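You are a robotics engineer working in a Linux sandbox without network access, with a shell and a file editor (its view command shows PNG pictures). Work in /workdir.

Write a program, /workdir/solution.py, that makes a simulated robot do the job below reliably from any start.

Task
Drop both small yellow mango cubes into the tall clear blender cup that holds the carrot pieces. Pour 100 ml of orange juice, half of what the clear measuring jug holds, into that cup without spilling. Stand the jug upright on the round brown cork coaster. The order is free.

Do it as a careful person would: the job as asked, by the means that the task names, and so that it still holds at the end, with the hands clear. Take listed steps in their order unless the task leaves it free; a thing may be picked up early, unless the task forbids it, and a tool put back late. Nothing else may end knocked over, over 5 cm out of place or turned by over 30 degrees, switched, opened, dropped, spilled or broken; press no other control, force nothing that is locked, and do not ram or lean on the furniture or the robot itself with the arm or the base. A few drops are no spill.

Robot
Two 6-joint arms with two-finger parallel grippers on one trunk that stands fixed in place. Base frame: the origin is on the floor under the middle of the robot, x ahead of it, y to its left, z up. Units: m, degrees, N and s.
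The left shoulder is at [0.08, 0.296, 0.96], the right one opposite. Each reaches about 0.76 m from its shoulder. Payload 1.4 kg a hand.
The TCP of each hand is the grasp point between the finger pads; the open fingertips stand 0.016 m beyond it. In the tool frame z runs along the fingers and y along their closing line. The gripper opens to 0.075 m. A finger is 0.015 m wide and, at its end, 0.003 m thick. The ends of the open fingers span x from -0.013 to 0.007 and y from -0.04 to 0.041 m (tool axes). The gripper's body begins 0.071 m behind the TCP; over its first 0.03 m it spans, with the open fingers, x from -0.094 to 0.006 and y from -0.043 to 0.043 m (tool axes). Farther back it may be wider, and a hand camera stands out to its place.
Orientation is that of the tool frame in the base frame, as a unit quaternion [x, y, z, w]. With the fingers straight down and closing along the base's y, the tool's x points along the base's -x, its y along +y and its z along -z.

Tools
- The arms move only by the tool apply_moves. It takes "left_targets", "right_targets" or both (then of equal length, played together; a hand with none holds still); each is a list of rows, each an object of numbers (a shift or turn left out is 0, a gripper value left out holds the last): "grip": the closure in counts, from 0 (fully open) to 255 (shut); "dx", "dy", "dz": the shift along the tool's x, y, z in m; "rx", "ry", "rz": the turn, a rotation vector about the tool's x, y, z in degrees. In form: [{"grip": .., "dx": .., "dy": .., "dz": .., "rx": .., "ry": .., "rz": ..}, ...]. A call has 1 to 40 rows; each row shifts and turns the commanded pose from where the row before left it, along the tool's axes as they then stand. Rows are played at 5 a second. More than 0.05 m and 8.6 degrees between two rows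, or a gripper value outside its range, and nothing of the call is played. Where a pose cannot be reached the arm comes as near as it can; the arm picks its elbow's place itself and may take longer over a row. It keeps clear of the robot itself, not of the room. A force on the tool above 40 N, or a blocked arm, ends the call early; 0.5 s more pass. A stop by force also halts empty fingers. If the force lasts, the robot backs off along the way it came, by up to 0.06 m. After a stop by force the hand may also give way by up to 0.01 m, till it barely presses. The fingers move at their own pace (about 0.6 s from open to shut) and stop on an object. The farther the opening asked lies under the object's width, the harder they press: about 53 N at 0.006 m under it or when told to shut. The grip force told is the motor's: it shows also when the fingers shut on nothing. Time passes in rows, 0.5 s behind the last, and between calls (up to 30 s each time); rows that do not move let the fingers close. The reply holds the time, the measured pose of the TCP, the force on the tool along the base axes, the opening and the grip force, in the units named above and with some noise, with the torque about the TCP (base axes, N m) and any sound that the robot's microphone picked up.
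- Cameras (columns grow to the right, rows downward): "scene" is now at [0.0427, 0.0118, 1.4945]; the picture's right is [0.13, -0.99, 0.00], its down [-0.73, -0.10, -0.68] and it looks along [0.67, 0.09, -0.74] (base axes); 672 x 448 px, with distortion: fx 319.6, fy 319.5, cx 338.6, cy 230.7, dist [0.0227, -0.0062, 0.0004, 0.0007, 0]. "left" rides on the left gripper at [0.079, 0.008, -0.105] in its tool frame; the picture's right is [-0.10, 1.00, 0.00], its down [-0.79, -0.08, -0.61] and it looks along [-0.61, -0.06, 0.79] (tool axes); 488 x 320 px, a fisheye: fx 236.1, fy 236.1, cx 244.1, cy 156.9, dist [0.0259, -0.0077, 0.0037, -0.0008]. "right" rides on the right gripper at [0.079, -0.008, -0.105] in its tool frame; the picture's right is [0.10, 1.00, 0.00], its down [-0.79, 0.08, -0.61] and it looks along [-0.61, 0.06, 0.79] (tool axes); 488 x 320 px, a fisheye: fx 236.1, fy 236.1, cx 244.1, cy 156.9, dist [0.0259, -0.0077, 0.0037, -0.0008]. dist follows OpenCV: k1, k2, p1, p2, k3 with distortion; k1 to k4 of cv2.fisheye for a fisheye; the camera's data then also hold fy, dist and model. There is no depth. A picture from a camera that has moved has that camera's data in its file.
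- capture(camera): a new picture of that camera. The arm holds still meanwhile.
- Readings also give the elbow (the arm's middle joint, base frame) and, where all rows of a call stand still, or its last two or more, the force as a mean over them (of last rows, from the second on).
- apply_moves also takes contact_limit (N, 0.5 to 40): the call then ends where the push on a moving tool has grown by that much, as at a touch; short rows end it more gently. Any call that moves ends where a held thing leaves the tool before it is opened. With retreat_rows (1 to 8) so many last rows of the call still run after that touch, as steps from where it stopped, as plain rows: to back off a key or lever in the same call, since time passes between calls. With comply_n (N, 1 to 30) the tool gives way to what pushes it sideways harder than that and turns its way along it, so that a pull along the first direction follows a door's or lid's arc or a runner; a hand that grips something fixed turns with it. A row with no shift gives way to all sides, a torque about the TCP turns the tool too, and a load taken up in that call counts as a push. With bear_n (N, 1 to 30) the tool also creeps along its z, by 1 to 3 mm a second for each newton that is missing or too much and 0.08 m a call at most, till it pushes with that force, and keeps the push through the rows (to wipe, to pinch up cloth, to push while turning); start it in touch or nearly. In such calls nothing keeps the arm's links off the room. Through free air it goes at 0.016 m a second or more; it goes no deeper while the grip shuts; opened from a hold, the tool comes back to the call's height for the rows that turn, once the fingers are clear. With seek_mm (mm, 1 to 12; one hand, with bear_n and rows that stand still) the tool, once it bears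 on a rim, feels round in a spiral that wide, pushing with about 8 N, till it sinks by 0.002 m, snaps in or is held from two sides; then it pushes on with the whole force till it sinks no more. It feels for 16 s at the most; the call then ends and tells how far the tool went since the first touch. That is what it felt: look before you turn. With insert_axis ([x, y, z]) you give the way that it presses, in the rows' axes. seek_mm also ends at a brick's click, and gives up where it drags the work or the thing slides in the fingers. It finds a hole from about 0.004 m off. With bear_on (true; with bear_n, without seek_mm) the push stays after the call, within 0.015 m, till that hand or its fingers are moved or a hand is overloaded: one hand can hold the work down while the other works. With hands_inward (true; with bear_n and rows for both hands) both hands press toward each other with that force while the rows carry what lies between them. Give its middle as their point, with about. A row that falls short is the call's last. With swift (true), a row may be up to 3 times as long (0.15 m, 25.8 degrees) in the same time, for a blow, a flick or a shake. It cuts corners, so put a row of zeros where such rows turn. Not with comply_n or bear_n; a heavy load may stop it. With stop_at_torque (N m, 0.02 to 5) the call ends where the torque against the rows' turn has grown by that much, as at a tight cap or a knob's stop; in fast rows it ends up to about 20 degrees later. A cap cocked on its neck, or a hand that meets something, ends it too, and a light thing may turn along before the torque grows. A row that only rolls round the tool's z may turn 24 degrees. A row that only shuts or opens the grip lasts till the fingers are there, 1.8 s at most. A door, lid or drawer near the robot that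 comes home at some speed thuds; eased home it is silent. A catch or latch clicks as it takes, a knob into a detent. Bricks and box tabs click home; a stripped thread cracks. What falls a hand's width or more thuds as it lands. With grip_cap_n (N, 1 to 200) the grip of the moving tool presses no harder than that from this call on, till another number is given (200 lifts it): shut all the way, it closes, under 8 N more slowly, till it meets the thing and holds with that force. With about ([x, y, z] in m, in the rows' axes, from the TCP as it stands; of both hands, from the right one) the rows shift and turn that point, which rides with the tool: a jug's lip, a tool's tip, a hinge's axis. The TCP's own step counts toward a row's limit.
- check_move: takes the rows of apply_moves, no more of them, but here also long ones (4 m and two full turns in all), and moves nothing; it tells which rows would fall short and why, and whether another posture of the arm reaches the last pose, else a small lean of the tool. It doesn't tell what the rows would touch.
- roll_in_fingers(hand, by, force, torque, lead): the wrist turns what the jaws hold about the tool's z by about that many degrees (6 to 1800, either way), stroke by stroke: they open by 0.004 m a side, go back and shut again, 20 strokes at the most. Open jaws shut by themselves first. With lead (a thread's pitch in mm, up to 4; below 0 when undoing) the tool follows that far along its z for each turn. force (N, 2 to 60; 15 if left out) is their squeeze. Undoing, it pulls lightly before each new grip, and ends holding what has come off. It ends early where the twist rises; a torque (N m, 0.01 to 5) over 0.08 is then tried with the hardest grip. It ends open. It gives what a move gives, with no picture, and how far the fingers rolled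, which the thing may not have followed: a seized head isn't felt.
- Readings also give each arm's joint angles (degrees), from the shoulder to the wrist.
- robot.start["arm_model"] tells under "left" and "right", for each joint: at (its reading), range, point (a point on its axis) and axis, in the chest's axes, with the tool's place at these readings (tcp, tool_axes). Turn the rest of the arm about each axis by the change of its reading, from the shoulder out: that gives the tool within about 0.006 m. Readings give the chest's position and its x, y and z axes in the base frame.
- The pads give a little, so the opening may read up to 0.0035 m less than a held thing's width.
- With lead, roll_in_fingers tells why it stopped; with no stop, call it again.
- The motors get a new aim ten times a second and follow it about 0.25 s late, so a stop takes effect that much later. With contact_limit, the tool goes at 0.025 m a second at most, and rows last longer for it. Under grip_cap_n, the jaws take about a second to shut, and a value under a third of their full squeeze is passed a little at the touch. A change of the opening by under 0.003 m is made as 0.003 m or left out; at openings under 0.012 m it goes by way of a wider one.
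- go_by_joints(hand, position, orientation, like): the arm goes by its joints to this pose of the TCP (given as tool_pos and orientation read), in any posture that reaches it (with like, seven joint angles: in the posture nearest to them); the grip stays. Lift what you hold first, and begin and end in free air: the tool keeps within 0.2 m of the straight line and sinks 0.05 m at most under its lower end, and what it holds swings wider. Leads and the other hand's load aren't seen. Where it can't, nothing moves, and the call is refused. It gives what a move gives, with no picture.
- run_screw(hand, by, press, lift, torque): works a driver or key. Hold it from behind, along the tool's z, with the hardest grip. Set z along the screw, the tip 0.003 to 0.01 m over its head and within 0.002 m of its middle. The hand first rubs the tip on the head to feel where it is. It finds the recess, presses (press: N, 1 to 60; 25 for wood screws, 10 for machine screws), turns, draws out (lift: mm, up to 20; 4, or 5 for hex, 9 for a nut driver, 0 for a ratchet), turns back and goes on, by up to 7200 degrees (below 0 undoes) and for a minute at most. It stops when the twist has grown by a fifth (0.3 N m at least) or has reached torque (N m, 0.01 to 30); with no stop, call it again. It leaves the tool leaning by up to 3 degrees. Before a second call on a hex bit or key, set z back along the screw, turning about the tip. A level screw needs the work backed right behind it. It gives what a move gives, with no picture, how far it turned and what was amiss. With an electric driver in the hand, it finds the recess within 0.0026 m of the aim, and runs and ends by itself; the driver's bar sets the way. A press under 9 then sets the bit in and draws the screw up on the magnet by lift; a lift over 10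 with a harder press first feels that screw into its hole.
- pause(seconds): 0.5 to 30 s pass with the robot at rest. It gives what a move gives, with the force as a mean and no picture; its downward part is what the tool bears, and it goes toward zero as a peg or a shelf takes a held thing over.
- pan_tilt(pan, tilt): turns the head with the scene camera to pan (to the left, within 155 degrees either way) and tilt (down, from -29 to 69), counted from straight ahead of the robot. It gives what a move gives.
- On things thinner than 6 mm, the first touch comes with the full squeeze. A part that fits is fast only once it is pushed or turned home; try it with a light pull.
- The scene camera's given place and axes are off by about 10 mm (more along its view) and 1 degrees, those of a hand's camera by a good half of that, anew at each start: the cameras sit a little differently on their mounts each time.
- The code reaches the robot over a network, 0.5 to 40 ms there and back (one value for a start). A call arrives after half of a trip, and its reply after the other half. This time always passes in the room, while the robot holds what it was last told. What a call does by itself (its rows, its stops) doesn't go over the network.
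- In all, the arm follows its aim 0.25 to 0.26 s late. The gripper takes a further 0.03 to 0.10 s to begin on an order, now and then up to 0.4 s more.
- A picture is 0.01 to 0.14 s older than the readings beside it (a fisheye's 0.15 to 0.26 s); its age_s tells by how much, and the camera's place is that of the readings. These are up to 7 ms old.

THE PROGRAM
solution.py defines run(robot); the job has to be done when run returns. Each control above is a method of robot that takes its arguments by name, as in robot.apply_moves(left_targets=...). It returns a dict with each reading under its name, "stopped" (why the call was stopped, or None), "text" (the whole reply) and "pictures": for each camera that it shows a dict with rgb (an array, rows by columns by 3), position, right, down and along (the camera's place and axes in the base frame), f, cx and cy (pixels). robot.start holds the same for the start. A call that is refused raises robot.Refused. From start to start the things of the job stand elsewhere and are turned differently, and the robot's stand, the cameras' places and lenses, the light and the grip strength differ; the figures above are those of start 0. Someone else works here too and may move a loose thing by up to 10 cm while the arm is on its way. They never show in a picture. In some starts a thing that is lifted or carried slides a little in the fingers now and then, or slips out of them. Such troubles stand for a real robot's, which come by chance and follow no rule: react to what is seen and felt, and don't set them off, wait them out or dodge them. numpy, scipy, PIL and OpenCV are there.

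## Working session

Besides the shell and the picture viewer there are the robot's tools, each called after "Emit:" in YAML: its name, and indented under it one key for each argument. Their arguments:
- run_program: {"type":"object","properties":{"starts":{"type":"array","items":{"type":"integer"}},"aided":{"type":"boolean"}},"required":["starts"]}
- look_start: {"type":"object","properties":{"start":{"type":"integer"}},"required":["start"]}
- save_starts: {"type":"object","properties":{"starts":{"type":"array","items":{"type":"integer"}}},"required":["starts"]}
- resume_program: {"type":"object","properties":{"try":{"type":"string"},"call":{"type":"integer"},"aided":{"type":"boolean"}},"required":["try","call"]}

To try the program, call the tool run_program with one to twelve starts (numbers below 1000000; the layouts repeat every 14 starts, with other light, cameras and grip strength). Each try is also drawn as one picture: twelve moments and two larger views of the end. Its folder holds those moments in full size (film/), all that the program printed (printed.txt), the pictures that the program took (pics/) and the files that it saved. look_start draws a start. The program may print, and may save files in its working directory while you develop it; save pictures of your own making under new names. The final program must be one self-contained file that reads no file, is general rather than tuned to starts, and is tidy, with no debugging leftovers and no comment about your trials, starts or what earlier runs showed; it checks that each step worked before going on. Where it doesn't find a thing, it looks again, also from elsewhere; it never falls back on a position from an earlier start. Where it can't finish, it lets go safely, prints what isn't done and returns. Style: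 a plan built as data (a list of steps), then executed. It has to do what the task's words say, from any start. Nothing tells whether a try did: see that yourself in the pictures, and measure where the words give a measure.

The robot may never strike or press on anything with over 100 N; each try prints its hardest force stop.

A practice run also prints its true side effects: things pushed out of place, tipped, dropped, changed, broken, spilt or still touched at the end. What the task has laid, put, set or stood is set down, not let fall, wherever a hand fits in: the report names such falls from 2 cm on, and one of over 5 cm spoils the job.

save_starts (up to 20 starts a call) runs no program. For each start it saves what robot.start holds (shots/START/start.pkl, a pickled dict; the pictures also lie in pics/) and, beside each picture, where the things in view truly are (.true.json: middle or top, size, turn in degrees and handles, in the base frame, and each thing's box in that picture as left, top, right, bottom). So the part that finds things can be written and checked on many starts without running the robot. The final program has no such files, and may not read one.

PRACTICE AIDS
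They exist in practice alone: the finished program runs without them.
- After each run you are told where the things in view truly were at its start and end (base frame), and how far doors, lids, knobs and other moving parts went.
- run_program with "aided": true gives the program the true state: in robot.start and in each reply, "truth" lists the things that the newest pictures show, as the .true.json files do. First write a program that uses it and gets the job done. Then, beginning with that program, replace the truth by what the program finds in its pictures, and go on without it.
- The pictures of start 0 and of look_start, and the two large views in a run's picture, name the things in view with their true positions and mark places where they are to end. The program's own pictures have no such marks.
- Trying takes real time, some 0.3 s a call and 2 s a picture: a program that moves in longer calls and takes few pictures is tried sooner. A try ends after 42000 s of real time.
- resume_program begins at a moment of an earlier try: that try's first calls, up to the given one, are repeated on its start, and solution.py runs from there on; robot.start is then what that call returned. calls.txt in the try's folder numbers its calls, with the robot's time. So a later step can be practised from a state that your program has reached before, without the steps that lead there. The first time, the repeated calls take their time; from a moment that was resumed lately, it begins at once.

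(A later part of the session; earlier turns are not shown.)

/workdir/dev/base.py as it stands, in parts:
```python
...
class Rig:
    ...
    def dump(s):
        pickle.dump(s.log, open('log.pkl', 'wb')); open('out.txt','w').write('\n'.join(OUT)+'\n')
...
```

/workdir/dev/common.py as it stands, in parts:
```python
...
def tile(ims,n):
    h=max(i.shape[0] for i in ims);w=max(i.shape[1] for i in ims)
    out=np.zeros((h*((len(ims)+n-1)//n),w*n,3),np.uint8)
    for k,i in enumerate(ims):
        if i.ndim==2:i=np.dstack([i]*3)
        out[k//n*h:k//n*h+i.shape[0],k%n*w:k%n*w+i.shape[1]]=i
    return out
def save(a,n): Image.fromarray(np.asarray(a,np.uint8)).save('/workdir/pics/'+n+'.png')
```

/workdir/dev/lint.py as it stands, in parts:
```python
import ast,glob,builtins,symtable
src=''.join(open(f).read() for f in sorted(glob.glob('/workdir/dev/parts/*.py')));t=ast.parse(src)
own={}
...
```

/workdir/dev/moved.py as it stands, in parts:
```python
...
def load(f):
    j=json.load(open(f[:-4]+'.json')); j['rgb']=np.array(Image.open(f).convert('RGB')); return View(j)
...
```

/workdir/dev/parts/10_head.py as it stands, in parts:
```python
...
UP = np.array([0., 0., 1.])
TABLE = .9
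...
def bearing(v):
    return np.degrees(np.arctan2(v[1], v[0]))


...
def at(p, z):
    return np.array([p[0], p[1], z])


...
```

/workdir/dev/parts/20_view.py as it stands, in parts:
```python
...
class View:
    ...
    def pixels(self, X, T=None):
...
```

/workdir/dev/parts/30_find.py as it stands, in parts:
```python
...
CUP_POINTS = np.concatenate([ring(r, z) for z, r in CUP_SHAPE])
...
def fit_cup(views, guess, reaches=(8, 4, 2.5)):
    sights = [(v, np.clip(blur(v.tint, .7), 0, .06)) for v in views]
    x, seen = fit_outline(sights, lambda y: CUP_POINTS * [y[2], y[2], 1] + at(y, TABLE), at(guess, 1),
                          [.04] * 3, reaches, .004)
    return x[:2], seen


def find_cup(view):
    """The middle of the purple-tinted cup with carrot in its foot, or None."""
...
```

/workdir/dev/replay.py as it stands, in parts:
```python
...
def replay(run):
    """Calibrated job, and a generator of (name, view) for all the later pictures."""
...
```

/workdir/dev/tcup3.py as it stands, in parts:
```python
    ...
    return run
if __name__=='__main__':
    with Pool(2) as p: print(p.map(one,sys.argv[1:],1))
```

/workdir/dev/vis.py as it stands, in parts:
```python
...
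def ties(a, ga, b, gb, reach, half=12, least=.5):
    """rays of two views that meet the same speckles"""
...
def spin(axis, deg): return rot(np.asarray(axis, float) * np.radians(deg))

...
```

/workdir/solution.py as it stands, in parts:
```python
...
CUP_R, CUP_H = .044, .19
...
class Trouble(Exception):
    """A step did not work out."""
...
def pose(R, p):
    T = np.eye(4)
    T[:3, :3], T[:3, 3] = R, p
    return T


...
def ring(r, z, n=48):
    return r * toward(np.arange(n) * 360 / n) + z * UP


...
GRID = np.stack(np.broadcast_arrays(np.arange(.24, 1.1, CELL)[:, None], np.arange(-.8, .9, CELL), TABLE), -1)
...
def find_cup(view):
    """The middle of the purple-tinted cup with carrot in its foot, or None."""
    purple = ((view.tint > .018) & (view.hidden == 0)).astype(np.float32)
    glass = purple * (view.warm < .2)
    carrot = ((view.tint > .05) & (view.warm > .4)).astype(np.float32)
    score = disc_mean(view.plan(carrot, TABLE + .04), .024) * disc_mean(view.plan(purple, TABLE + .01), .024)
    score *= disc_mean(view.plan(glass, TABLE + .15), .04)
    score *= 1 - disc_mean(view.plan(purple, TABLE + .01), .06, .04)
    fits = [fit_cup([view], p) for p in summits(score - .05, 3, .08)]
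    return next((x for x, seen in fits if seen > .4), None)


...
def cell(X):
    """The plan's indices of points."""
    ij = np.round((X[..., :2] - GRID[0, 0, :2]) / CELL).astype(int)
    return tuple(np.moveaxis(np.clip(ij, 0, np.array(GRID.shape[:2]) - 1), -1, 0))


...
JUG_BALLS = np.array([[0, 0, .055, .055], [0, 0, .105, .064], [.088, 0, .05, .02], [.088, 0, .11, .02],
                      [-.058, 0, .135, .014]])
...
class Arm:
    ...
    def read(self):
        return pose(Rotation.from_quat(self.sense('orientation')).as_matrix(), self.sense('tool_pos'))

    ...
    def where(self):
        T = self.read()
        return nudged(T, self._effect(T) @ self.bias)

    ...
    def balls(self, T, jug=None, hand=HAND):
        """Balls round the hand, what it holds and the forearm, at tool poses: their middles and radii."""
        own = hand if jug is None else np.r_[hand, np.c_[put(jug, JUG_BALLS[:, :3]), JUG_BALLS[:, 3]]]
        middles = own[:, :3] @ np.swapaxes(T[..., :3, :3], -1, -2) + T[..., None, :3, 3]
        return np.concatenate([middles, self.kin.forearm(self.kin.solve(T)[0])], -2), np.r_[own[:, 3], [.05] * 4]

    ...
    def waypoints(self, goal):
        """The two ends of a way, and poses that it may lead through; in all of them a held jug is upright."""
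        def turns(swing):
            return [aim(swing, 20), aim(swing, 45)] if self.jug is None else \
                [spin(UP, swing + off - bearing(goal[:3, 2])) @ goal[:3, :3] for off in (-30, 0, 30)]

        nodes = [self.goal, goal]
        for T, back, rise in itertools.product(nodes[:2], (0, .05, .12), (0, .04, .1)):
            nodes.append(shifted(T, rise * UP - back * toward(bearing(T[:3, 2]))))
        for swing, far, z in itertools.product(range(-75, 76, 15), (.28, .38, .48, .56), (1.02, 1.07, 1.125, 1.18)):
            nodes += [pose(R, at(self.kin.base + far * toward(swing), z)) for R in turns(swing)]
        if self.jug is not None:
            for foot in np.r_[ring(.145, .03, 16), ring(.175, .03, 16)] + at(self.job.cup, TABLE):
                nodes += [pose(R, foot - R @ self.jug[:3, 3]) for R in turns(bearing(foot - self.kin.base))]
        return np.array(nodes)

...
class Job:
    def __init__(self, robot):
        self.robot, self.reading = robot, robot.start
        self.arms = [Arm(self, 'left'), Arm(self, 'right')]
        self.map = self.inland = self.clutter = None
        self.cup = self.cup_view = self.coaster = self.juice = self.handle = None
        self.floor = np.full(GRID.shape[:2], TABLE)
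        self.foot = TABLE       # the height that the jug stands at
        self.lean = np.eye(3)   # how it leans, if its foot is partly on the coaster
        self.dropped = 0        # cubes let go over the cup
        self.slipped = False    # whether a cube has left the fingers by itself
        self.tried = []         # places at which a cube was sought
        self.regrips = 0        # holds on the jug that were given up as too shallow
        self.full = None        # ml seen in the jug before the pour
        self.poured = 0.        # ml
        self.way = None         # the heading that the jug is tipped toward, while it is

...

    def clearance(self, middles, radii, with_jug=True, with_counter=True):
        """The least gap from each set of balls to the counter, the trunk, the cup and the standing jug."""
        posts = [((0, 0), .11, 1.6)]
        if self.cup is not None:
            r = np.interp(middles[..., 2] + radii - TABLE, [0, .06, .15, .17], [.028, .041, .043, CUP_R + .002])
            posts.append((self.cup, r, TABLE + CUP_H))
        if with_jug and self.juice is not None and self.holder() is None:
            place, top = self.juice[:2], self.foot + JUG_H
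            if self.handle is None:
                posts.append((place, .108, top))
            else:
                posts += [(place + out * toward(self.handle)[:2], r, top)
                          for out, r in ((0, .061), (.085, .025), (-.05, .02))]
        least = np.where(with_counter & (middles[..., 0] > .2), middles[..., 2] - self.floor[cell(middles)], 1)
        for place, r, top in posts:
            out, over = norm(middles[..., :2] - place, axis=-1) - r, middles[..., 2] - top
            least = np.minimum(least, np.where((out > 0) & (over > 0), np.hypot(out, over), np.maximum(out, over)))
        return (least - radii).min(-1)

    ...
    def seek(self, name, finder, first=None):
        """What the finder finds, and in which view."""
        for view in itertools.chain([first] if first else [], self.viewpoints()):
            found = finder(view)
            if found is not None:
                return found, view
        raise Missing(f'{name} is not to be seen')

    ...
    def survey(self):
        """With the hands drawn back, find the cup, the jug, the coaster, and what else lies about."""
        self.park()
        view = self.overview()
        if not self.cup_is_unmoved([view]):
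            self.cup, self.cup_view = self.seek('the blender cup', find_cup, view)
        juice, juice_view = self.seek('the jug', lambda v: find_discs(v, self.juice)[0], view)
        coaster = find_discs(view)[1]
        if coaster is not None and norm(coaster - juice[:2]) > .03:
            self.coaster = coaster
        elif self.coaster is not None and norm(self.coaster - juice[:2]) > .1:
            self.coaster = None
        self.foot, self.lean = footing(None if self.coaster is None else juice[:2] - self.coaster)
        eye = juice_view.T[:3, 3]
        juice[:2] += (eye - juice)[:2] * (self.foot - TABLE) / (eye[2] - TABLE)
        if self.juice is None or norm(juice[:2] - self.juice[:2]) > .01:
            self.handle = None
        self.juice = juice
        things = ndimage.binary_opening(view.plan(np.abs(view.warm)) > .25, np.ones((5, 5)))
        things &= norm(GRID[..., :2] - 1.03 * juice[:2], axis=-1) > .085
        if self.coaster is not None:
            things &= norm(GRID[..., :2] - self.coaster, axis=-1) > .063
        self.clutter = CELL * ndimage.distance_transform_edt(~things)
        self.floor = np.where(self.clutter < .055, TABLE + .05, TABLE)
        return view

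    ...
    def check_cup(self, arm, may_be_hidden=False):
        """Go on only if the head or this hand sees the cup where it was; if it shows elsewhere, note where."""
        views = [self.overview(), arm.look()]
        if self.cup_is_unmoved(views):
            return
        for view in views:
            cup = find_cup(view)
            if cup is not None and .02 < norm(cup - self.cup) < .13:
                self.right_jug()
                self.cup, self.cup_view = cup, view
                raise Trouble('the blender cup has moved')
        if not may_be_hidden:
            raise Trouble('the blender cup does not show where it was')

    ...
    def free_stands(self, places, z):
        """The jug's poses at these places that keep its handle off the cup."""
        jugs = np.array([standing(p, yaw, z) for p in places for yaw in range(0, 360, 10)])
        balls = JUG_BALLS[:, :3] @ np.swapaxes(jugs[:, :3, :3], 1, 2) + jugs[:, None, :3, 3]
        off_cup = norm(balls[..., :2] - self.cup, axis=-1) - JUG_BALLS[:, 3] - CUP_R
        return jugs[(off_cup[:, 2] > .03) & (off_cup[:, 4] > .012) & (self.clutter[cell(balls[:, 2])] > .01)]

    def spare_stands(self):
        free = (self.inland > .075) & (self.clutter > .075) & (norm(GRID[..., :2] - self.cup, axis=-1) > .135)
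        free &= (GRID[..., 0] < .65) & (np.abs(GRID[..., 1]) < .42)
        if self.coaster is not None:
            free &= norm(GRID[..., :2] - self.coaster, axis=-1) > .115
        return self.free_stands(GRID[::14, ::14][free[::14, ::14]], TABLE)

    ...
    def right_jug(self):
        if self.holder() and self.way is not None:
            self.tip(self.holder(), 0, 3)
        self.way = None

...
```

```bash
cd /workdir/dev; python3 verify.py '084_*'; cat replay.py | head -60
```

```text
084_start407288 cup level 54.7 mm -> about 94 ml
084_start418729 cup level 57.3 mm -> about 100 ml
084_start494817 cup level 60.9 mm -> about 107 ml
084_start595747 cup level 51.9 mm -> about 89 ml
084_start745334 cup level 61.9 mm -> about 109 ml
084_start769446 cup level 52.6 mm -> about 90 ml
084_start78586 cup level 57.1 mm -> about 99 ml
from lab import *
from PIL import Image
import os
def raw(p):
    d=json.load(open(p[:-3]+'json'));d['rgb']=np.array(Image.open(p).convert('RGB'));return d
def replay(run):
    """Calibrated job, and a generator of (name, view) for all the later pictures."""
    s=int(run.split('start')[1])
    files=[p for p in sorted(glob.glob(f'/workdir/runs/{run}/pics/*.png')) if '/000_' not in p]
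    class Fake:
        start=start(s if os.path.exists(f'/workdir/shots/{s}') else 1000+(s-1000)%14)
        def capture(self,camera):
            p=files.pop(0);assert camera in p.split('/')[-1],(camera,p);return {'pictures':{camera:raw(p)}}
        def pan_tilt(self,**k):pass
    Arm.follow=lambda *a,**k:None
    job=Job(Fake());job.calibrate()
    def rest():
        while files:
            name=files[0].split('/')[-1][:-4]
            yield name,(job.overview() if 'scene' in name else job.arms['right' in name].look())
    return job,rest()
```

View /workdir/pics/z.png

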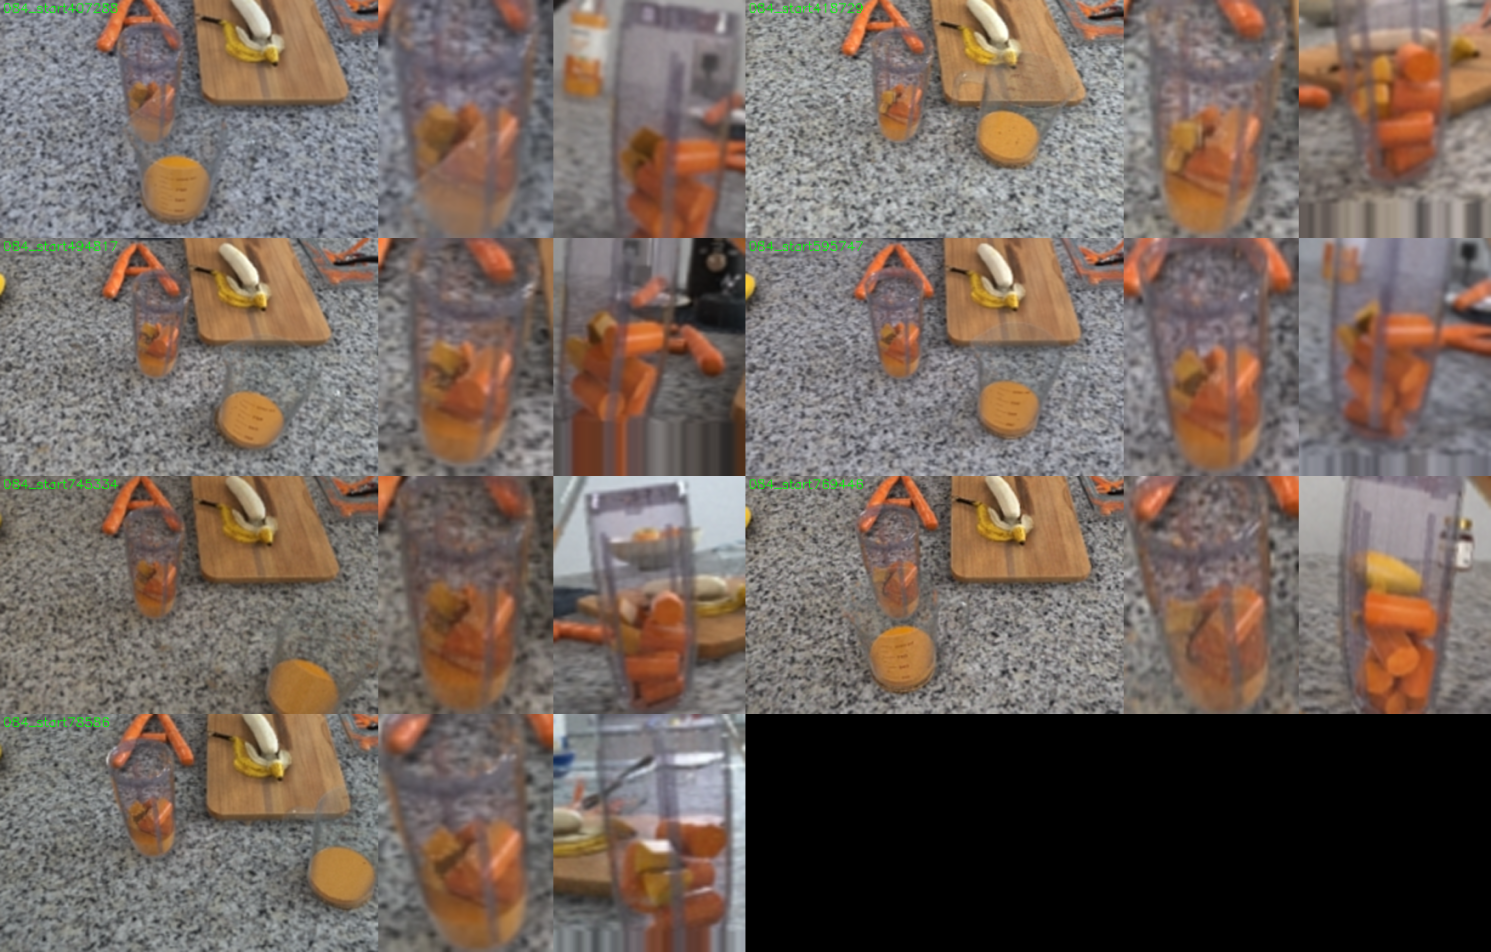

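View /workdir/runs/084_start595747/film.png

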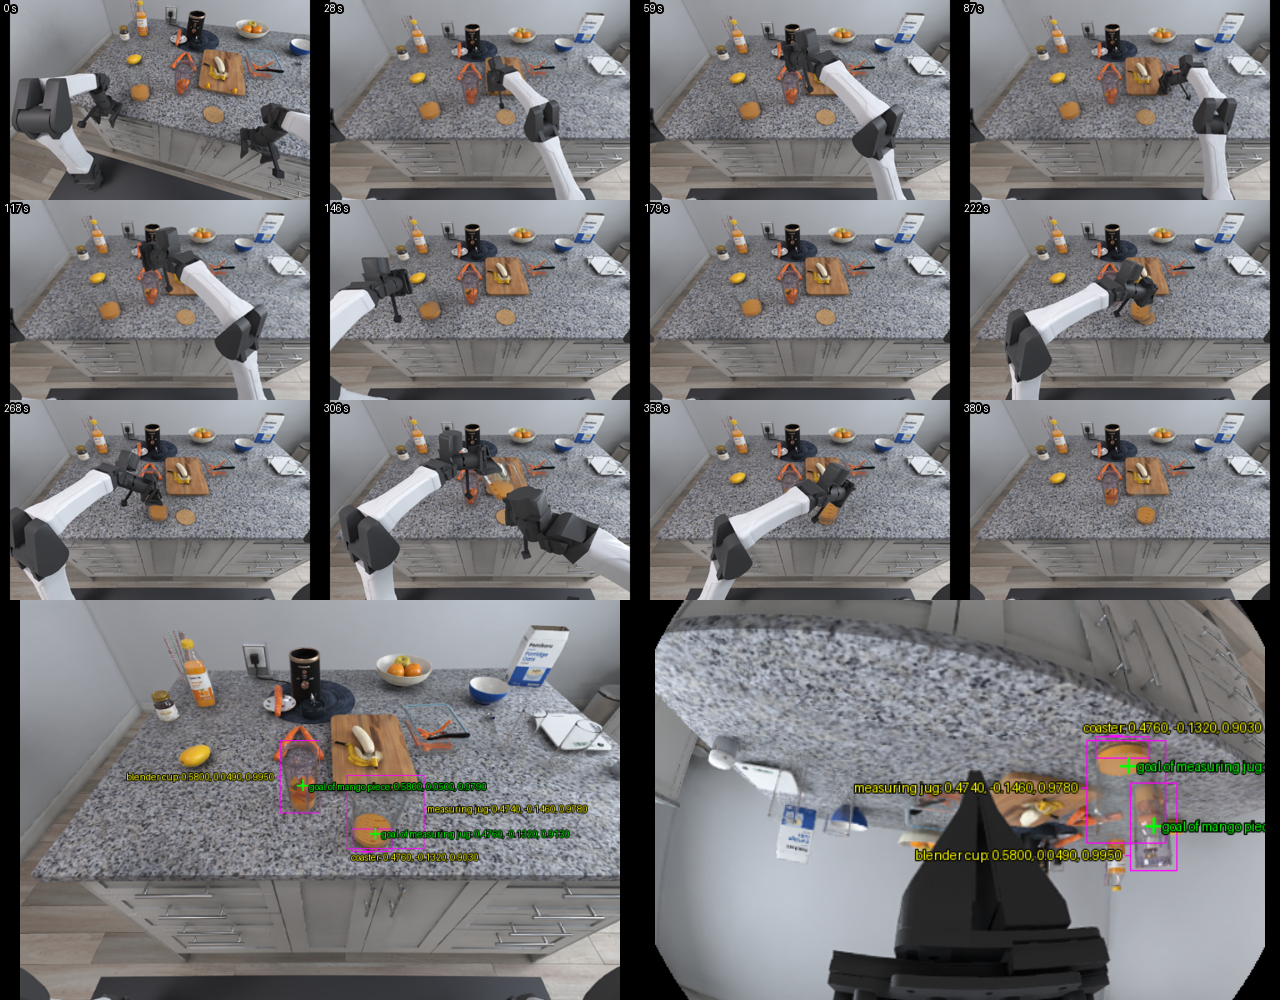

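```bash
cd /workdir/dev; cat > fa595.py <<'E'
from replay import *
job,rest=replay('084_start595747')
cup=find_cup(job.map.view);print('cup',cup*1000)
ims=[];prev=None
for name,v in rest:
    k=int(name[:3])
    if 130<k<200:
        place,seen=fit_cup([v],cup,(8,4,2.5) if v.fisheye else (3,2.5))
        c=find_cup(v)
        sight=cup-v.T[:2,3];al,ac,_=at(place-cup,0)@spin(UP,bearing(sight))
        print(name,'located',v.ties is not None,'n',0 if v.ties is None else len(v.ties[0]),'dist %.2f along %.0f across %.0f seen %.2f'%(norm(sight),al*1e3,ac*1e3,seen),'find',None if c is None else (c-cup)*1e3)
E
python3 fa595.py
```

```text
cup [575.9  51.7]
135_left located True n 259 dist 0.34 along 7 across -1 seen 0.54 find None
144_scene located False n 0 dist 0.55 along 0 across 0 seen 0.59 find [0.1 0.3]
145_scene located False n 0 dist 0.55 along 0 across 0 seen 0.59 find [0.  0.2]
148_left located True n 398 dist 0.30 along -4 across 1 seen 0.46 find [-6.9  1.9]
151_left located True n 427 dist 0.40 along -1 across -0 seen 0.78 find [-0.6  0.4]
155_left located True n 384 dist 0.16 along -22 across -18 seen 0.06 find None
156_scene located False n 0 dist 0.55 along 1 across 0 seen 0.59 find [0.4 0.1]
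157_right located True n 358 dist 0.72 along -11 across -0 seen 0.88 find [-7.1 -8.9]
164_left located True n 346 dist 0.16 along -5 across -5 seen 0.04 find None
170_left located True n 363 dist 0.16 along -2 across -4 seen 0.06 find None
171_scene located False n 0 dist 0.55 along -0 across 0 seen 0.60 find [-0.   0.1]
172_right located True n 361 dist 0.72 along -10 across -0 seen 0.93 find [-6.4 -8.1]
174_left located True n 242 dist 0.20 along 0 across 0 seen 0.00 find None
175_scene located False n 0 dist 0.55 along 1 across -3 seen 0.07 find None
176_right located True n 343 dist 0.72 along 62 across -8 seen 0.41 find [47.5 45. ]
178_left located True n 120 dist 0.15 along 3 across 6 seen 0.04 find None
183_left located True n 99 dist 0.15 along -2 across -4 seen 0.03 find None
194_scene located False n 0 dist 0.55 along 17 across 2 seen 0.53 find [18.9  3.7]
195_scene located False n 0 dist 0.55 along 11 across 2 seen 0.54 find [19.6  3.5]
198_left located True n 389 dist 0.30 along 13 across 4 seen 0.40 find [13.3  3.8]
```

```bash
cd /workdir/dev; cat > fa595.py <<'E'
from replay import *
job,rest=replay('084_start595747')
cup=find_cup(job.map.view);print('cup',cup*1000)
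ims=[];keep={}
for name,v in rest:
    k=int(name[:3])
    if 170<k<260 and ('scene' in name or 'right' in name or k in (198,201)):
        place,seen=fit_cup([v],cup,(8,4,2.5) if v.fisheye else (3,2.5))
        c=find_cup(v)
        sight=cup-v.T[:2,3];al,ac,_=at(place-cup,0)@spin(UP,bearing(sight))
        print(name,'dist %.2f along %.0f across %.0f seen %.2f'%(norm(sight),al*1e3,ac*1e3,seen),'find',None if c is None else (c-cup)*1e3)
        if k in (172,175,176,194,198):
            cc=v.pixels(at(cup,.99));W=60 if k!=198 else 110;K=400/W/2
            im=cv2.getRectSubPix(np.clip(v.rgb,0,255).astype(np.uint8),(int(1.4*W),2*W),(float(cc[0]),float(cc[1])));im=cv2.resize(im,(280,400),interpolation=cv2.INTER_CUBIC)
            for P,col in ((cup,(0,255,0)),(c,(255,0,0))):
                if P is None: continue
                h=cv2.convexHull(((v.pixels(CUP_POINTS+at(P,TABLE))-cc)*K+[140,200]).astype(np.int32));cv2.polylines(im,[h],True,col,1)
            if v.fisheye: im=np.ascontiguousarray(im[::-1,::-1])
            cv2.putText(im,name,(3,14),0,.5,(255,255,0));ims.append(im)
save(tile(ims,5),'z')
E
python3 fa595.py
```

```text
cup [575.9  51.7]
171_scene dist 0.55 along -0 across 0 seen 0.60 find [-0.   0.1]
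172_right dist 0.72 along -10 across -0 seen 0.93 find [-6.4 -8.1]
175_scene dist 0.55 along 1 across -3 seen 0.07 find None
176_right dist 0.72 along 62 across -8 seen 0.41 find [47.5 45. ]
194_scene dist 0.55 along 17 across 2 seen 0.53 find [18.9  3.7]
195_scene dist 0.55 along 11 across 2 seen 0.54 find [19.6  3.5]
198_left dist 0.30 along 13 across 4 seen 0.40 find [13.3  3.8]
207_scene dist 0.55 along 0 across 0 seen 0.00 find None
208_right dist 0.72 along 22 across -12 seen 0.69 find [20.1  6.6]
217_scene dist 0.55 along 15 across 17 seen 0.06 find None
218_right dist 0.72 along 12 across -15 seen 0.57 find [34.8 18.1]
221_scene dist 0.55 along 0 across 1 seen 0.19 find None
222_right dist 0.72 along -4 across 2 seen 0.41 find [-5.5 -3.4]
228_scene dist 0.55 along -0 across -0 seen 0.36 find None
229_right dist 0.40 along -1 across 0 seen 0.71 find [-1.1 -0.5]
238_scene dist 0.55 along 1 across 0 seen 0.60 find [0.8 0.4]
239_right dist 0.40 along -1 across 0 seen 0.69 find [-1.1 -0.6]
245_right dist 0.40 along 0 across 0 seen 0.68 find [0.3 0.1]
247_right dist 0.40 along -1 across 0 seen 0.70 find [-0.9 -0.4]
252_right dist 0.40 along -1 across -0 seen 0.65 find [-1.3 -0.7]
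254_right dist 0.40 along -10 across 0 seen 0.59 find [-8.7 -4.7]
256_right dist 0.40 along -2 across 1 seen 0.56 find [-2.2 -0.5]
258_right dist 0.40 along -3 across 0 seen 0.69 find [-2.4 -0.9]
```

View /workdir/pics/z.png

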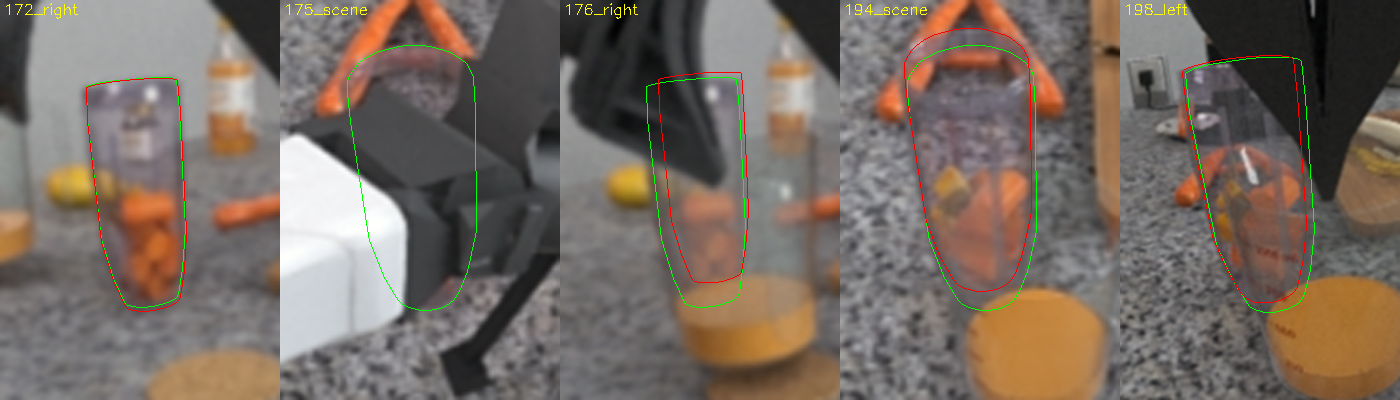

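```bash
cd /workdir/dev; nproc; cat > fa2.py <<'E'
from replay import *
import multiprocessing as mp
def one(run):
    try: job,rest=replay(run)
    except Exception as e: return [(run,'ERR',str(e))]
    cup=find_cup(job.map.view);out=[];last=None
    for name,v in rest:
        k=int(name[:3])
        if v.fisheye and last is not None and last[0]==k-1 and not last[1].fisheye:
            rec=[]
            for w in last[1],v:
                place,seen=fit_cup([w],cup,(8,4,2.5) if w.fisheye else (3,2.5))
                sight=cup-w.T[:2,3];al,ac,_=at(place-cup,0)@spin(UP,bearing(sight))
                ok=seen>.25 and np.hypot(al/np.clip(.08*norm(sight)*w.fisheye,.012,.022),ac/.012)<1
                c=find_cup(w)
                rec.append((ok,norm(sight),al,ac,seen,None if c is None else norm(c-cup),None if c is None else fit_cup([w],c,[2.5])[1]))
            out.append((run,name,rec))
        last=k,v
    return out
if __name__=='__main__':
    runs=sorted(os.path.basename(d) for p in ('079','083','084') for d in glob.glob(f'/workdir/runs/{p}_*'))
    with mp.Pool(4) as P: R=sum(P.map(one,runs,1),[])
    pickle.dump(R,open('fa2.pkl','wb'));print(len(R))
E
OMP_NUM_THREADS=1 timeout 570 python3 fa2.py
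```

```text
2
246
```

```bash
cd /workdir/dev; python3 - <<'E'
import pickle,numpy as np
R=pickle.load(open('fa2.pkl','rb'))
print([r for r in R if r[1]=='ERR'])
R=[r for r in R if r[1]!='ERR']
f=lambda x:'ok %d d %.2f al %3.0f ac %3.0f seen %.2f find %s'%(x[0],x[1],x[2]*1e3,x[3]*1e3,x[4],'-' if x[5] is None else '%.0fmm/%.2f'%(x[5]*1e3,x[6]))
print('neither confirms:')
for run,name,rec in R:
    if not rec[0][0] and not rec[1][0]: print(run,name,'|',f(rec[0]),'|',f(rec[1]))
print('found off by > 15 mm:')
for run,name,rec in R:
    for x in rec:
        if x[5] is not None and x[5]>.015: print(run,name,f(x),'| other ok',rec[0][0] or rec[1][0])
for lo,hi in (0,.3),(.3,.5),(.5,1):
    s=[rec[1][6] for _,_,rec in R if rec[1][5] is not None and rec[1][5]<.015 and lo<rec[1][1]<hi];print(lo,hi,len(s),np.percentile(s,[0,10,50,90]).round(2) if s else '')
s=[rec[0][6] for _,_,rec in R if rec[0][5] is not None and rec[0][5]<.015];print('head',len(s),np.percentile(s,[0,10,50,90]).round(2))
E
```

```text
[]
neither confirms:
079_start15751 170_right | ok 0 d 0.48 al   8 ac   3 seen 0.11 find - | ok 0 d 0.62 al  69 ac  -6 seen 0.23 find -
079_start270626 255_left | ok 0 d 0.50 al   0 ac   0 seen 0.00 find - | ok 0 d 0.24 al  -3 ac   2 seen 0.25 find -
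079_start5547 122_right | ok 0 d 0.49 al  14 ac   9 seen 0.06 find - | ok 0 d 0.60 al  73 ac -15 seen 0.30 find -
079_start740899 225_left | ok 0 d 0.55 al   6 ac   2 seen 0.14 find - | ok 0 d 0.24 al   0 ac   0 seen 0.00 find -
083_start307033 177_left | ok 0 d 0.54 al   1 ac   1 seen 0.17 find - | ok 0 d 0.70 al  38 ac   0 seen 0.42 find -
083_start45914 164_left | ok 0 d 0.53 al   0 ac  -4 seen 0.16 find - | ok 0 d 0.73 al  29 ac  -4 seen 0.28 find -
083_start463930 181_left | ok 0 d 0.54 al  -1 ac   1 seen 0.14 find - | ok 0 d 0.64 al  44 ac  -2 seen 0.45 find -
083_start556047 189_right | ok 0 d 0.48 al   1 ac  -1 seen 0.11 find - | ok 0 d 0.65 al  26 ac   2 seen 0.45 find -
083_start924290 177_left | ok 0 d 0.49 al  15 ac   6 seen 0.09 find - | ok 0 d 0.67 al  39 ac   1 seen 0.49 find -
084_start407288 180_right | ok 0 d 0.48 al  -2 ac  -5 seen 0.06 find - | ok 0 d 0.66 al  30 ac   1 seen 0.40 find -
084_start407288 230_left | ok 0 d 0.48 al   0 ac   0 seen 0.00 find - | ok 0 d 0.22 al   1 ac   4 seen 0.19 find -
084_start494817 122_right | ok 0 d 0.49 al   5 ac   3 seen 0.09 find - | ok 0 d 0.62 al  61 ac  -6 seen 0.25 find -
084_start595747 176_right | ok 0 d 0.55 al   1 ac  -3 seen 0.07 find - | ok 0 d 0.72 al  62 ac  -8 seen 0.41 find 65mm/0.49
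084_start595747 208_right | ok 0 d 0.55 al   0 ac   0 seen 0.00 find - | ok 0 d 0.72 al  22 ac -12 seen 0.69 find 21mm/0.70
084_start595747 218_right | ok 0 d 0.55 al  15 ac  17 seen 0.06 find - | ok 0 d 0.72 al  12 ac -15 seen 0.57 find 39mm/0.55
084_start595747 269_left | ok 0 d 0.55 al   6 ac  -0 seen 0.19 find - | ok 0 d 0.25 al   0 ac   0 seen 0.00 find -
found off by > 15 mm:
079_start506594 198_left ok 1 d 0.58 al   6 ac  -0 seen 0.56 find 25mm/0.55 | other ok True
079_start506594 205_left ok 1 d 0.36 al  -7 ac  -1 seen 0.49 find 141mm/0.40 | other ok True
079_start506594 277_left ok 1 d 0.36 al  -2 ac  -2 seen 0.60 find 150mm/0.49 | other ok True
079_start506594 307_right ok 1 d 0.37 al  -5 ac   1 seen 0.56 find 19mm/0.42 | other ok True
079_start603820 172_left ok 1 d 0.47 al  -2 ac   1 seen 0.75 find 194mm/0.42 | other ok True
079_start712756 178_left ok 1 d 0.47 al  -5 ac  -0 seen 0.78 find 223mm/0.47 | other ok True
079_start712756 187_left ok 1 d 0.47 al  -5 ac  -0 seen 0.79 find 217mm/0.46 | other ok True
083_start45914 174_left ok 1 d 0.47 al  -3 ac  -1 seen 0.80 find 207mm/0.47 | other ok True
083_start45914 184_left ok 1 d 0.47 al  -2 ac  -1 seen 0.86 find 174mm/0.46 | other ok True
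083_start463930 259_left ok 1 d 0.37 al -11 ac  -3 seen 0.42 find 145mm/0.46 | other ok True
083_start924290 183_left ok 1 d 0.48 al  -5 ac  -0 seen 0.75 find 223mm/0.44 | other ok True
083_start924290 193_left ok 1 d 0.48 al  -3 ac   1 seen 0.79 find 197mm/0.44 | other ok True
083_start924290 228_right ok 1 d 0.29 al  -2 ac   1 seen 0.68 find 104mm/0.45 | other ok True
084_start595747 176_right ok 0 d 0.72 al  62 ac  -8 seen 0.41 find 65mm/0.49 | other ok False
084_start595747 208_right ok 0 d 0.72 al  22 ac -12 seen 0.69 find 21mm/0.70 | other ok False
084_start595747 218_right ok 0 d 0.72 al  12 ac -15 seen 0.57 find 39mm/0.55 | other ok False
084_start78586 169_left ok 1 d 0.36 al -15 ac  -1 seen 0.59 find 180mm/0.54 | other ok True
084_start78586 249_left ok 1 d 0.36 al  -9 ac  -0 seen 0.57 find 155mm/0.40 | other ok True
0 0.3 2 [0.55 0.55 0.57 0.58]
0.3 0.5 32 [0.31 0.59 0.69 0.81]
0.5 1 102 [0.44 0.59 0.81 0.9 ]
head 154 [0.29 0.55 0.61 0.71]
```

```bash
cd /workdir/dev; python3 - <<'E'
import glob
def sub(a,b):
    fs=[f for f in glob.glob('parts/*.py') if a in open(f).read()];assert len(fs)==1,(a,fs)
    s=open(fs[0]).read();assert s.count(a)==1,(a,s.count(a));open(fs[0],'w').write(s.replace(a,b))
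sub('''    """The middle of the purple-tinted cup with carrot in its foot, or None."""
''','''    """The middle of the purple-tinted cup with carrot in its foot, or None; a hand camera must see most of it."""
''')
sub('''    return next((x for x, seen in fits if seen > .4), None)
''','''    return next((x for x, seen in fits if seen > (.57 if view.fisheye else .4)), None)
''')
sub('''        self.foot = TABLE       # the height''','''        self.seeming_cup = None     # where else the cup has seemed to be since the last survey
        self.foot = TABLE       # the height''')
sub('''    def clearance(self, middles, radii, with_jug=True, with_counter=True):
''','''    def cups(self):
        """The places that the cup may be at."""
        return [place for place in (self.cup, self.seeming_cup) if place is not None]

    def off_cup(self, points):
        return np.min([norm(points[..., :2] - place, axis=-1) for place in self.cups()], axis=0)

    def clearance(self, middles, radii, with_jug=True, with_counter=True):
''')
sub('''        posts = [((0, 0), .11, 1.6)]
        if self.cup is not None:
            r = np.interp(middles[..., 2] + radii - TABLE, [0, .06, .15, .17], [.028, .041, .043, CUP_R + .002])
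            posts.append((self.cup, r, TABLE + CUP_H))
''','''        cup_r = np.interp(middles[..., 2] + radii - TABLE, [0, .06, .15, .17], [.028, .041, .043, CUP_R + .002])
        posts = [((0, 0), .11, 1.6)] + [(place, cup_r, TABLE + CUP_H) for place in self.cups()]
''')
sub('''            self.cup, self.cup_view = self.seek('the blender cup', find_cup, view)
''','''            self.cup, self.cup_view = self.seek('the blender cup', find_cup, view)
        self.seeming_cup = None
''')
sub('''sees the cup where it was; if it shows elsewhere, note where."""''','''sees the cup where it was; if it seems elsewhere, keep off both."""''')
sub('''                self.right_jug()
                self.cup, self.cup_view = cup, view
                raise Trouble('the blender cup has moved')
''','''                self.seeming_cup = cup
                raise Trouble('the blender cup seems to have moved')
''')
sub('''        off_cup = norm(balls[..., :2] - self.cup, axis=-1) - JUG_BALLS[:, 3] - CUP_R
        return jugs[(off_cup[:, 2] > .03) & (off_cup[:, 4] > .012) & (self.clutter[cell(balls[:, 2])] > .01)]
''','''        free = self.off_cup(balls) - JUG_BALLS[:, 3] - CUP_R
        return jugs[(free[:, 2] > .03) & (free[:, 4] > .012) & (self.clutter[cell(balls[:, 2])] > .01)]
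''')
sub('''(self.clutter > .075) & (norm(GRID[..., :2] - self.cup, axis=-1) > .135)''','''(self.clutter > .075) & (self.off_cup(GRID) > .135)''')
sub('''            for foot in np.r_[ring(.145, .03, 16), ring(.175, .03, 16)] + at(self.job.cup, TABLE):
                nodes += [pose(R, foot - R @ self.jug[:3, 3]) for R in turns(bearing(foot - self.kin.base))]
''','''            for cup, around in itertools.product(self.job.cups(), np.r_[ring(.145, .03, 16), ring(.175, .03, 16)]):
                foot = at(cup, TABLE) + around
                nodes += [pose(R, foot - R @ self.jug[:3, 3]) for R in turns(bearing(foot - self.kin.base))]
''')
# keep the attribute comments aligned
sub('''        self.cup = self.cup_view = self.coaster = self.juice = self.handle = None
''','''        self.cup = self.cup_view = self.coaster = self.juice = self.handle = None
''')
sub('''        self.seeming_cup = None     # where else the cup has seemed to be since the last survey
''','''        self.cup_too = None     # where else the cup has seemed to be since the last survey
''')
for f in glob.glob('parts/*.py'):
    s=open(f).read()
    if 'seeming_cup' in s: open(f,'w').write(s.replace('seeming_cup','cup_too'))
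E
cat parts/*.py > ../solution.py; diff old/solution_final_h.py ../solution.py; python3 lint.py; cat stale.py
```

```text
573c573
<     """The middle of the purple-tinted cup with carrot in its foot, or None."""
---
>     """The middle of the purple-tinted cup with carrot in its foot, or None; a hand camera must see most of it."""
581c581
<     return next((x for x, seen in fits if seen > .4), None)
---
>     return next((x for x, seen in fits if seen > (.57 if view.fisheye else .4)), None)
870c870,871
<             for foot in np.r_[ring(.145, .03, 16), ring(.175, .03, 16)] + at(self.job.cup, TABLE):
---
>             for cup, around in itertools.product(self.job.cups(), np.r_[ring(.145, .03, 16), ring(.175, .03, 16)]):
>                 foot = at(cup, TABLE) + around
975a977
>         self.cup_too = None     # where else the cup has seemed to be since the last survey
997a1000,1006
>     def cups(self):
>         """The places that the cup may be at."""
>         return [place for place in (self.cup, self.cup_too) if place is not None]
> 
>     def off_cup(self, points):
>         return np.min([norm(points[..., :2] - place, axis=-1) for place in self.cups()], axis=0)
> 
1000,1003c1009,1010
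<         posts = [((0, 0), .11, 1.6)]
<         if self.cup is not None:
<             r = np.interp(middles[..., 2] + radii - TABLE, [0, .06, .15, .17], [.028, .041, .043, CUP_R + .002])
<             posts.append((self.cup, r, TABLE + CUP_H))
---
>         cup_r = np.interp(middles[..., 2] + radii - TABLE, [0, .06, .15, .17], [.028, .041, .043, CUP_R + .002])
>         posts = [((0, 0), .11, 1.6)] + [(place, cup_r, TABLE + CUP_H) for place in self.cups()]
1094a1102
>         self.cup_too = None
1146c1154
<         """Go on only if the head or this hand sees the cup where it was; if it shows elsewhere, note where."""
---
>         """Go on only if the head or this hand sees the cup where it was; if it seems elsewhere, keep off both."""
1153,1155c1161,1162
<                 self.right_jug()
<                 self.cup, self.cup_view = cup, view
<                 raise Trouble('the blender cup has moved')
---
>                 self.cup_too = cup
>                 raise Trouble('the blender cup seems to have moved')
1297,1298c1304,1305
<         off_cup = norm(balls[..., :2] - self.cup, axis=-1) - JUG_BALLS[:, 3] - CUP_R
<         return jugs[(off_cup[:, 2] > .03) & (off_cup[:, 4] > .012) & (self.clutter[cell(balls[:, 2])] > .01)]
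---
>         free = self.off_cup(balls) - JUG_BALLS[:, 3] - CUP_R
>         return jugs[(free[:, 2] > .03) & (free[:, 4] > .012) & (self.clutter[cell(balls[:, 2])] > .01)]
1301c1308
<         free = (self.inland > .075) & (self.clutter > .075) & (norm(GRID[..., :2] - self.cup, axis=-1) > .135)
---
>         free = (self.inland > .075) & (self.clutter > .075) & (self.off_cup(GRID) > .135)
unused set() long []


# ---- practice only: remembered places go stale once each, as if the thing had been moved since it was seen
_dice = np.random.default_rng()
def _off(job, place, name, r):
    for _ in range(200):
        d = _dice.uniform(.015, .1) * toward(_dice.uniform(0, 360))[:2]
        p = place[:2] + d
        others = [(job.cup, .045, 'cup'), (job.juice[:2] if not job.holder() else None, .11, 'jug'), (job.coaster, .05, 'coaster')]
        if .38 < p[0] < .7 and all(q is None or n == name or norm(p - q) > s + r for q, s, n in others) and \
                (name == 'cube' or name == 'cup' and p[0] < .59 or job.clutter[cell(at(p, 0))] > .05):
            print(f"[{job.reading['clock']:.0f} s] stale {name} by {(d * 1e3).round()}")
            return d
    return np.zeros(2)
_count = {}
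def _nth(name):
    _count[name] = _count.get(name, 0) + 1
    return _count[name]
_pick, _inspect, _lift, _away = Job.pick_cube, Job.inspect_jug, Job.lift_jug, Job.put_jug_away
def pick_cube(job, cube, eye):
    n = _nth('pick')
    _pick(job, cube + at(_off(job, cube, 'cube', .03), 0) if n == 1 else cube, eye)
    if _nth('picked') == 2:
        job.cup = job.cup + _off(job, job.cup, 'cup', .045)
def inspect_jug(job):
    _inspect(job)
    if _nth('inspect') == 1:
        job.juice[:2] += _off(job, job.juice, 'jug', .06)
_take = Job.take_jug
def take_jug(job, pour):
    arm = _take(job, pour)
    if pour and _nth('take') == 1:
        job.cup = job.cup + _off(job, job.cup, 'cup', .045)
    return arm
def put_jug_away(job):
    if _nth('away') == 1:
        job.coaster = job.coaster + _off(job, job.coaster, 'coaster', .05)
    _away(job)
Job.pick_cube, Job.inspect_jug, Job.take_jug, Job.put_jug_away = pick_cube, inspect_jug, take_jug, put_jug_away
_run = run
def run(robot):
    _run(robot)
    raise SystemError('test only')
```

```bash
cd /workdir/dev; cp ../solution.py old/solution_final_i.py; (cat parts/*.py | sed 's/seen > (.57 if view.fisheye else .4)/seen > .4/'; cat <<'E'

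_check = Job.check_cup
def check_cup(job, arm, may_be_hidden=False):
    try:
        _check(job, arm, may_be_hidden)
    except Trouble:
        print(f"[{job.reading['clock']:.0f} s] cups", [(p * 1e3).round() for p in job.cups()])
        raise
_stand = Job.stand_jug
def stand_jug(job, arm, stand):
    print(f"[{job.reading['clock']:.0f} s] stand", (stand[:2, 3] * 1e3).round(), 'off', [round(1e3 * norm(stand[:2, 3] - p)) for p in job.cups()])
    _stand(job, arm, stand)
Job.check_cup, Job.stand_jug = check_cup, stand_jug
_run = run
def run(robot):
    _run(robot)
    raise SystemError('test only')
E
) > ../solution.py; grep -c "seen > .4), None" ../solution.py
```

```text
1
```

Emit:
run_program:
  starts: [595747]

```text
start 595747: the program crashed; ended at 374 s after 243 calls; force stops 0; side effects: none; picture: runs/085_start595747/film.png
truly, at the start (base frame, m): mango piece middle [0.641, -0.088, 0.933], turned 91.0 degrees; blender cup middle [0.58, 0.049, 0.995], turned -90.0 degrees; mango piece middle [0.643, -0.229, 0.932], turned 65.0 degrees; measuring jug middle [0.522, 0.27, 0.972], turned 25.0 degrees; coaster middle [0.476, -0.132, 0.903], turned 34.0 degrees; top island utensil unit drawer middle [0.602, 0.38, 0.78], slid to 0.0 (shut 0.0, open 0.475); right island crockery cupboard door middle [0.404, -0.319, 0.511], turned to 0.0 degrees (shut 0.0, open 108.0); second island utensil unit drawer middle [0.602, 0.38, 0.636], slid to 0.0 (shut 0.0, open 0.475); carrot piece middle [0.571, 0.054, 0.938], turned -39.0 degrees; carrot piece middle [0.572, 0.049, 0.915], turned 5.0 degrees; carrot piece middle [0.594, 0.053, 0.914], turned 5.0 degrees; carrot piece middle [0.573, 0.043, 0.961], turned -5.0 degrees; carrot piece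 middle [0.573, 0.036, 0.985], turned 64.0 degrees; carrot piece middle [0.598, 0.06, 0.964], turned 22.0 degrees; carrot piece middle [0.592, 0.034, 0.941], turned 12.0 degrees
truly, at the end (base frame, m): blender cup middle [0.58, 0.049, 0.995], turned -90.0 degrees; measuring jug middle [0.472, -0.148, 0.978], turned -105.0 degrees; coaster middle [0.476, -0.132, 0.903], turned 34.0 degrees
truly, parts that move: top island utensil unit drawer slides from 0 (shut) to 475 (open) mm: 0 at the start, 0 to 0 on the way, 0 at the end; right island crockery cupboard door turns from 0 (shut) to 108 (open) degrees: 0 at the start, 0 to 0 on the way, 0 at the end; second island utensil unit drawer slides from 0 (shut) to 475 (open) mm: 0 at the start, 0 to 0 on the way, 0 at the end
Trying to drop both mango cubes into the blender cup: the fingers did not get the mango cube.
[214 s] stand [520. 264.] off [219]
[351 s] stand [ 473. -129.] off [209]
Cubes dropped: 2. Juice poured, as seen in the jug: 95 ml.
Traceback (most recent call last):
  File "solution.py", line 1699, in run
    raise SystemError('test only')
SystemError: test only
```

```bash
cd /workdir/dev; cat parts/*.py stale.py > ../solution.py; tail -4 ../solution.py
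```

```text
_run = run
def run(robot):
    _run(robot)
    raise SystemError('test only')
```

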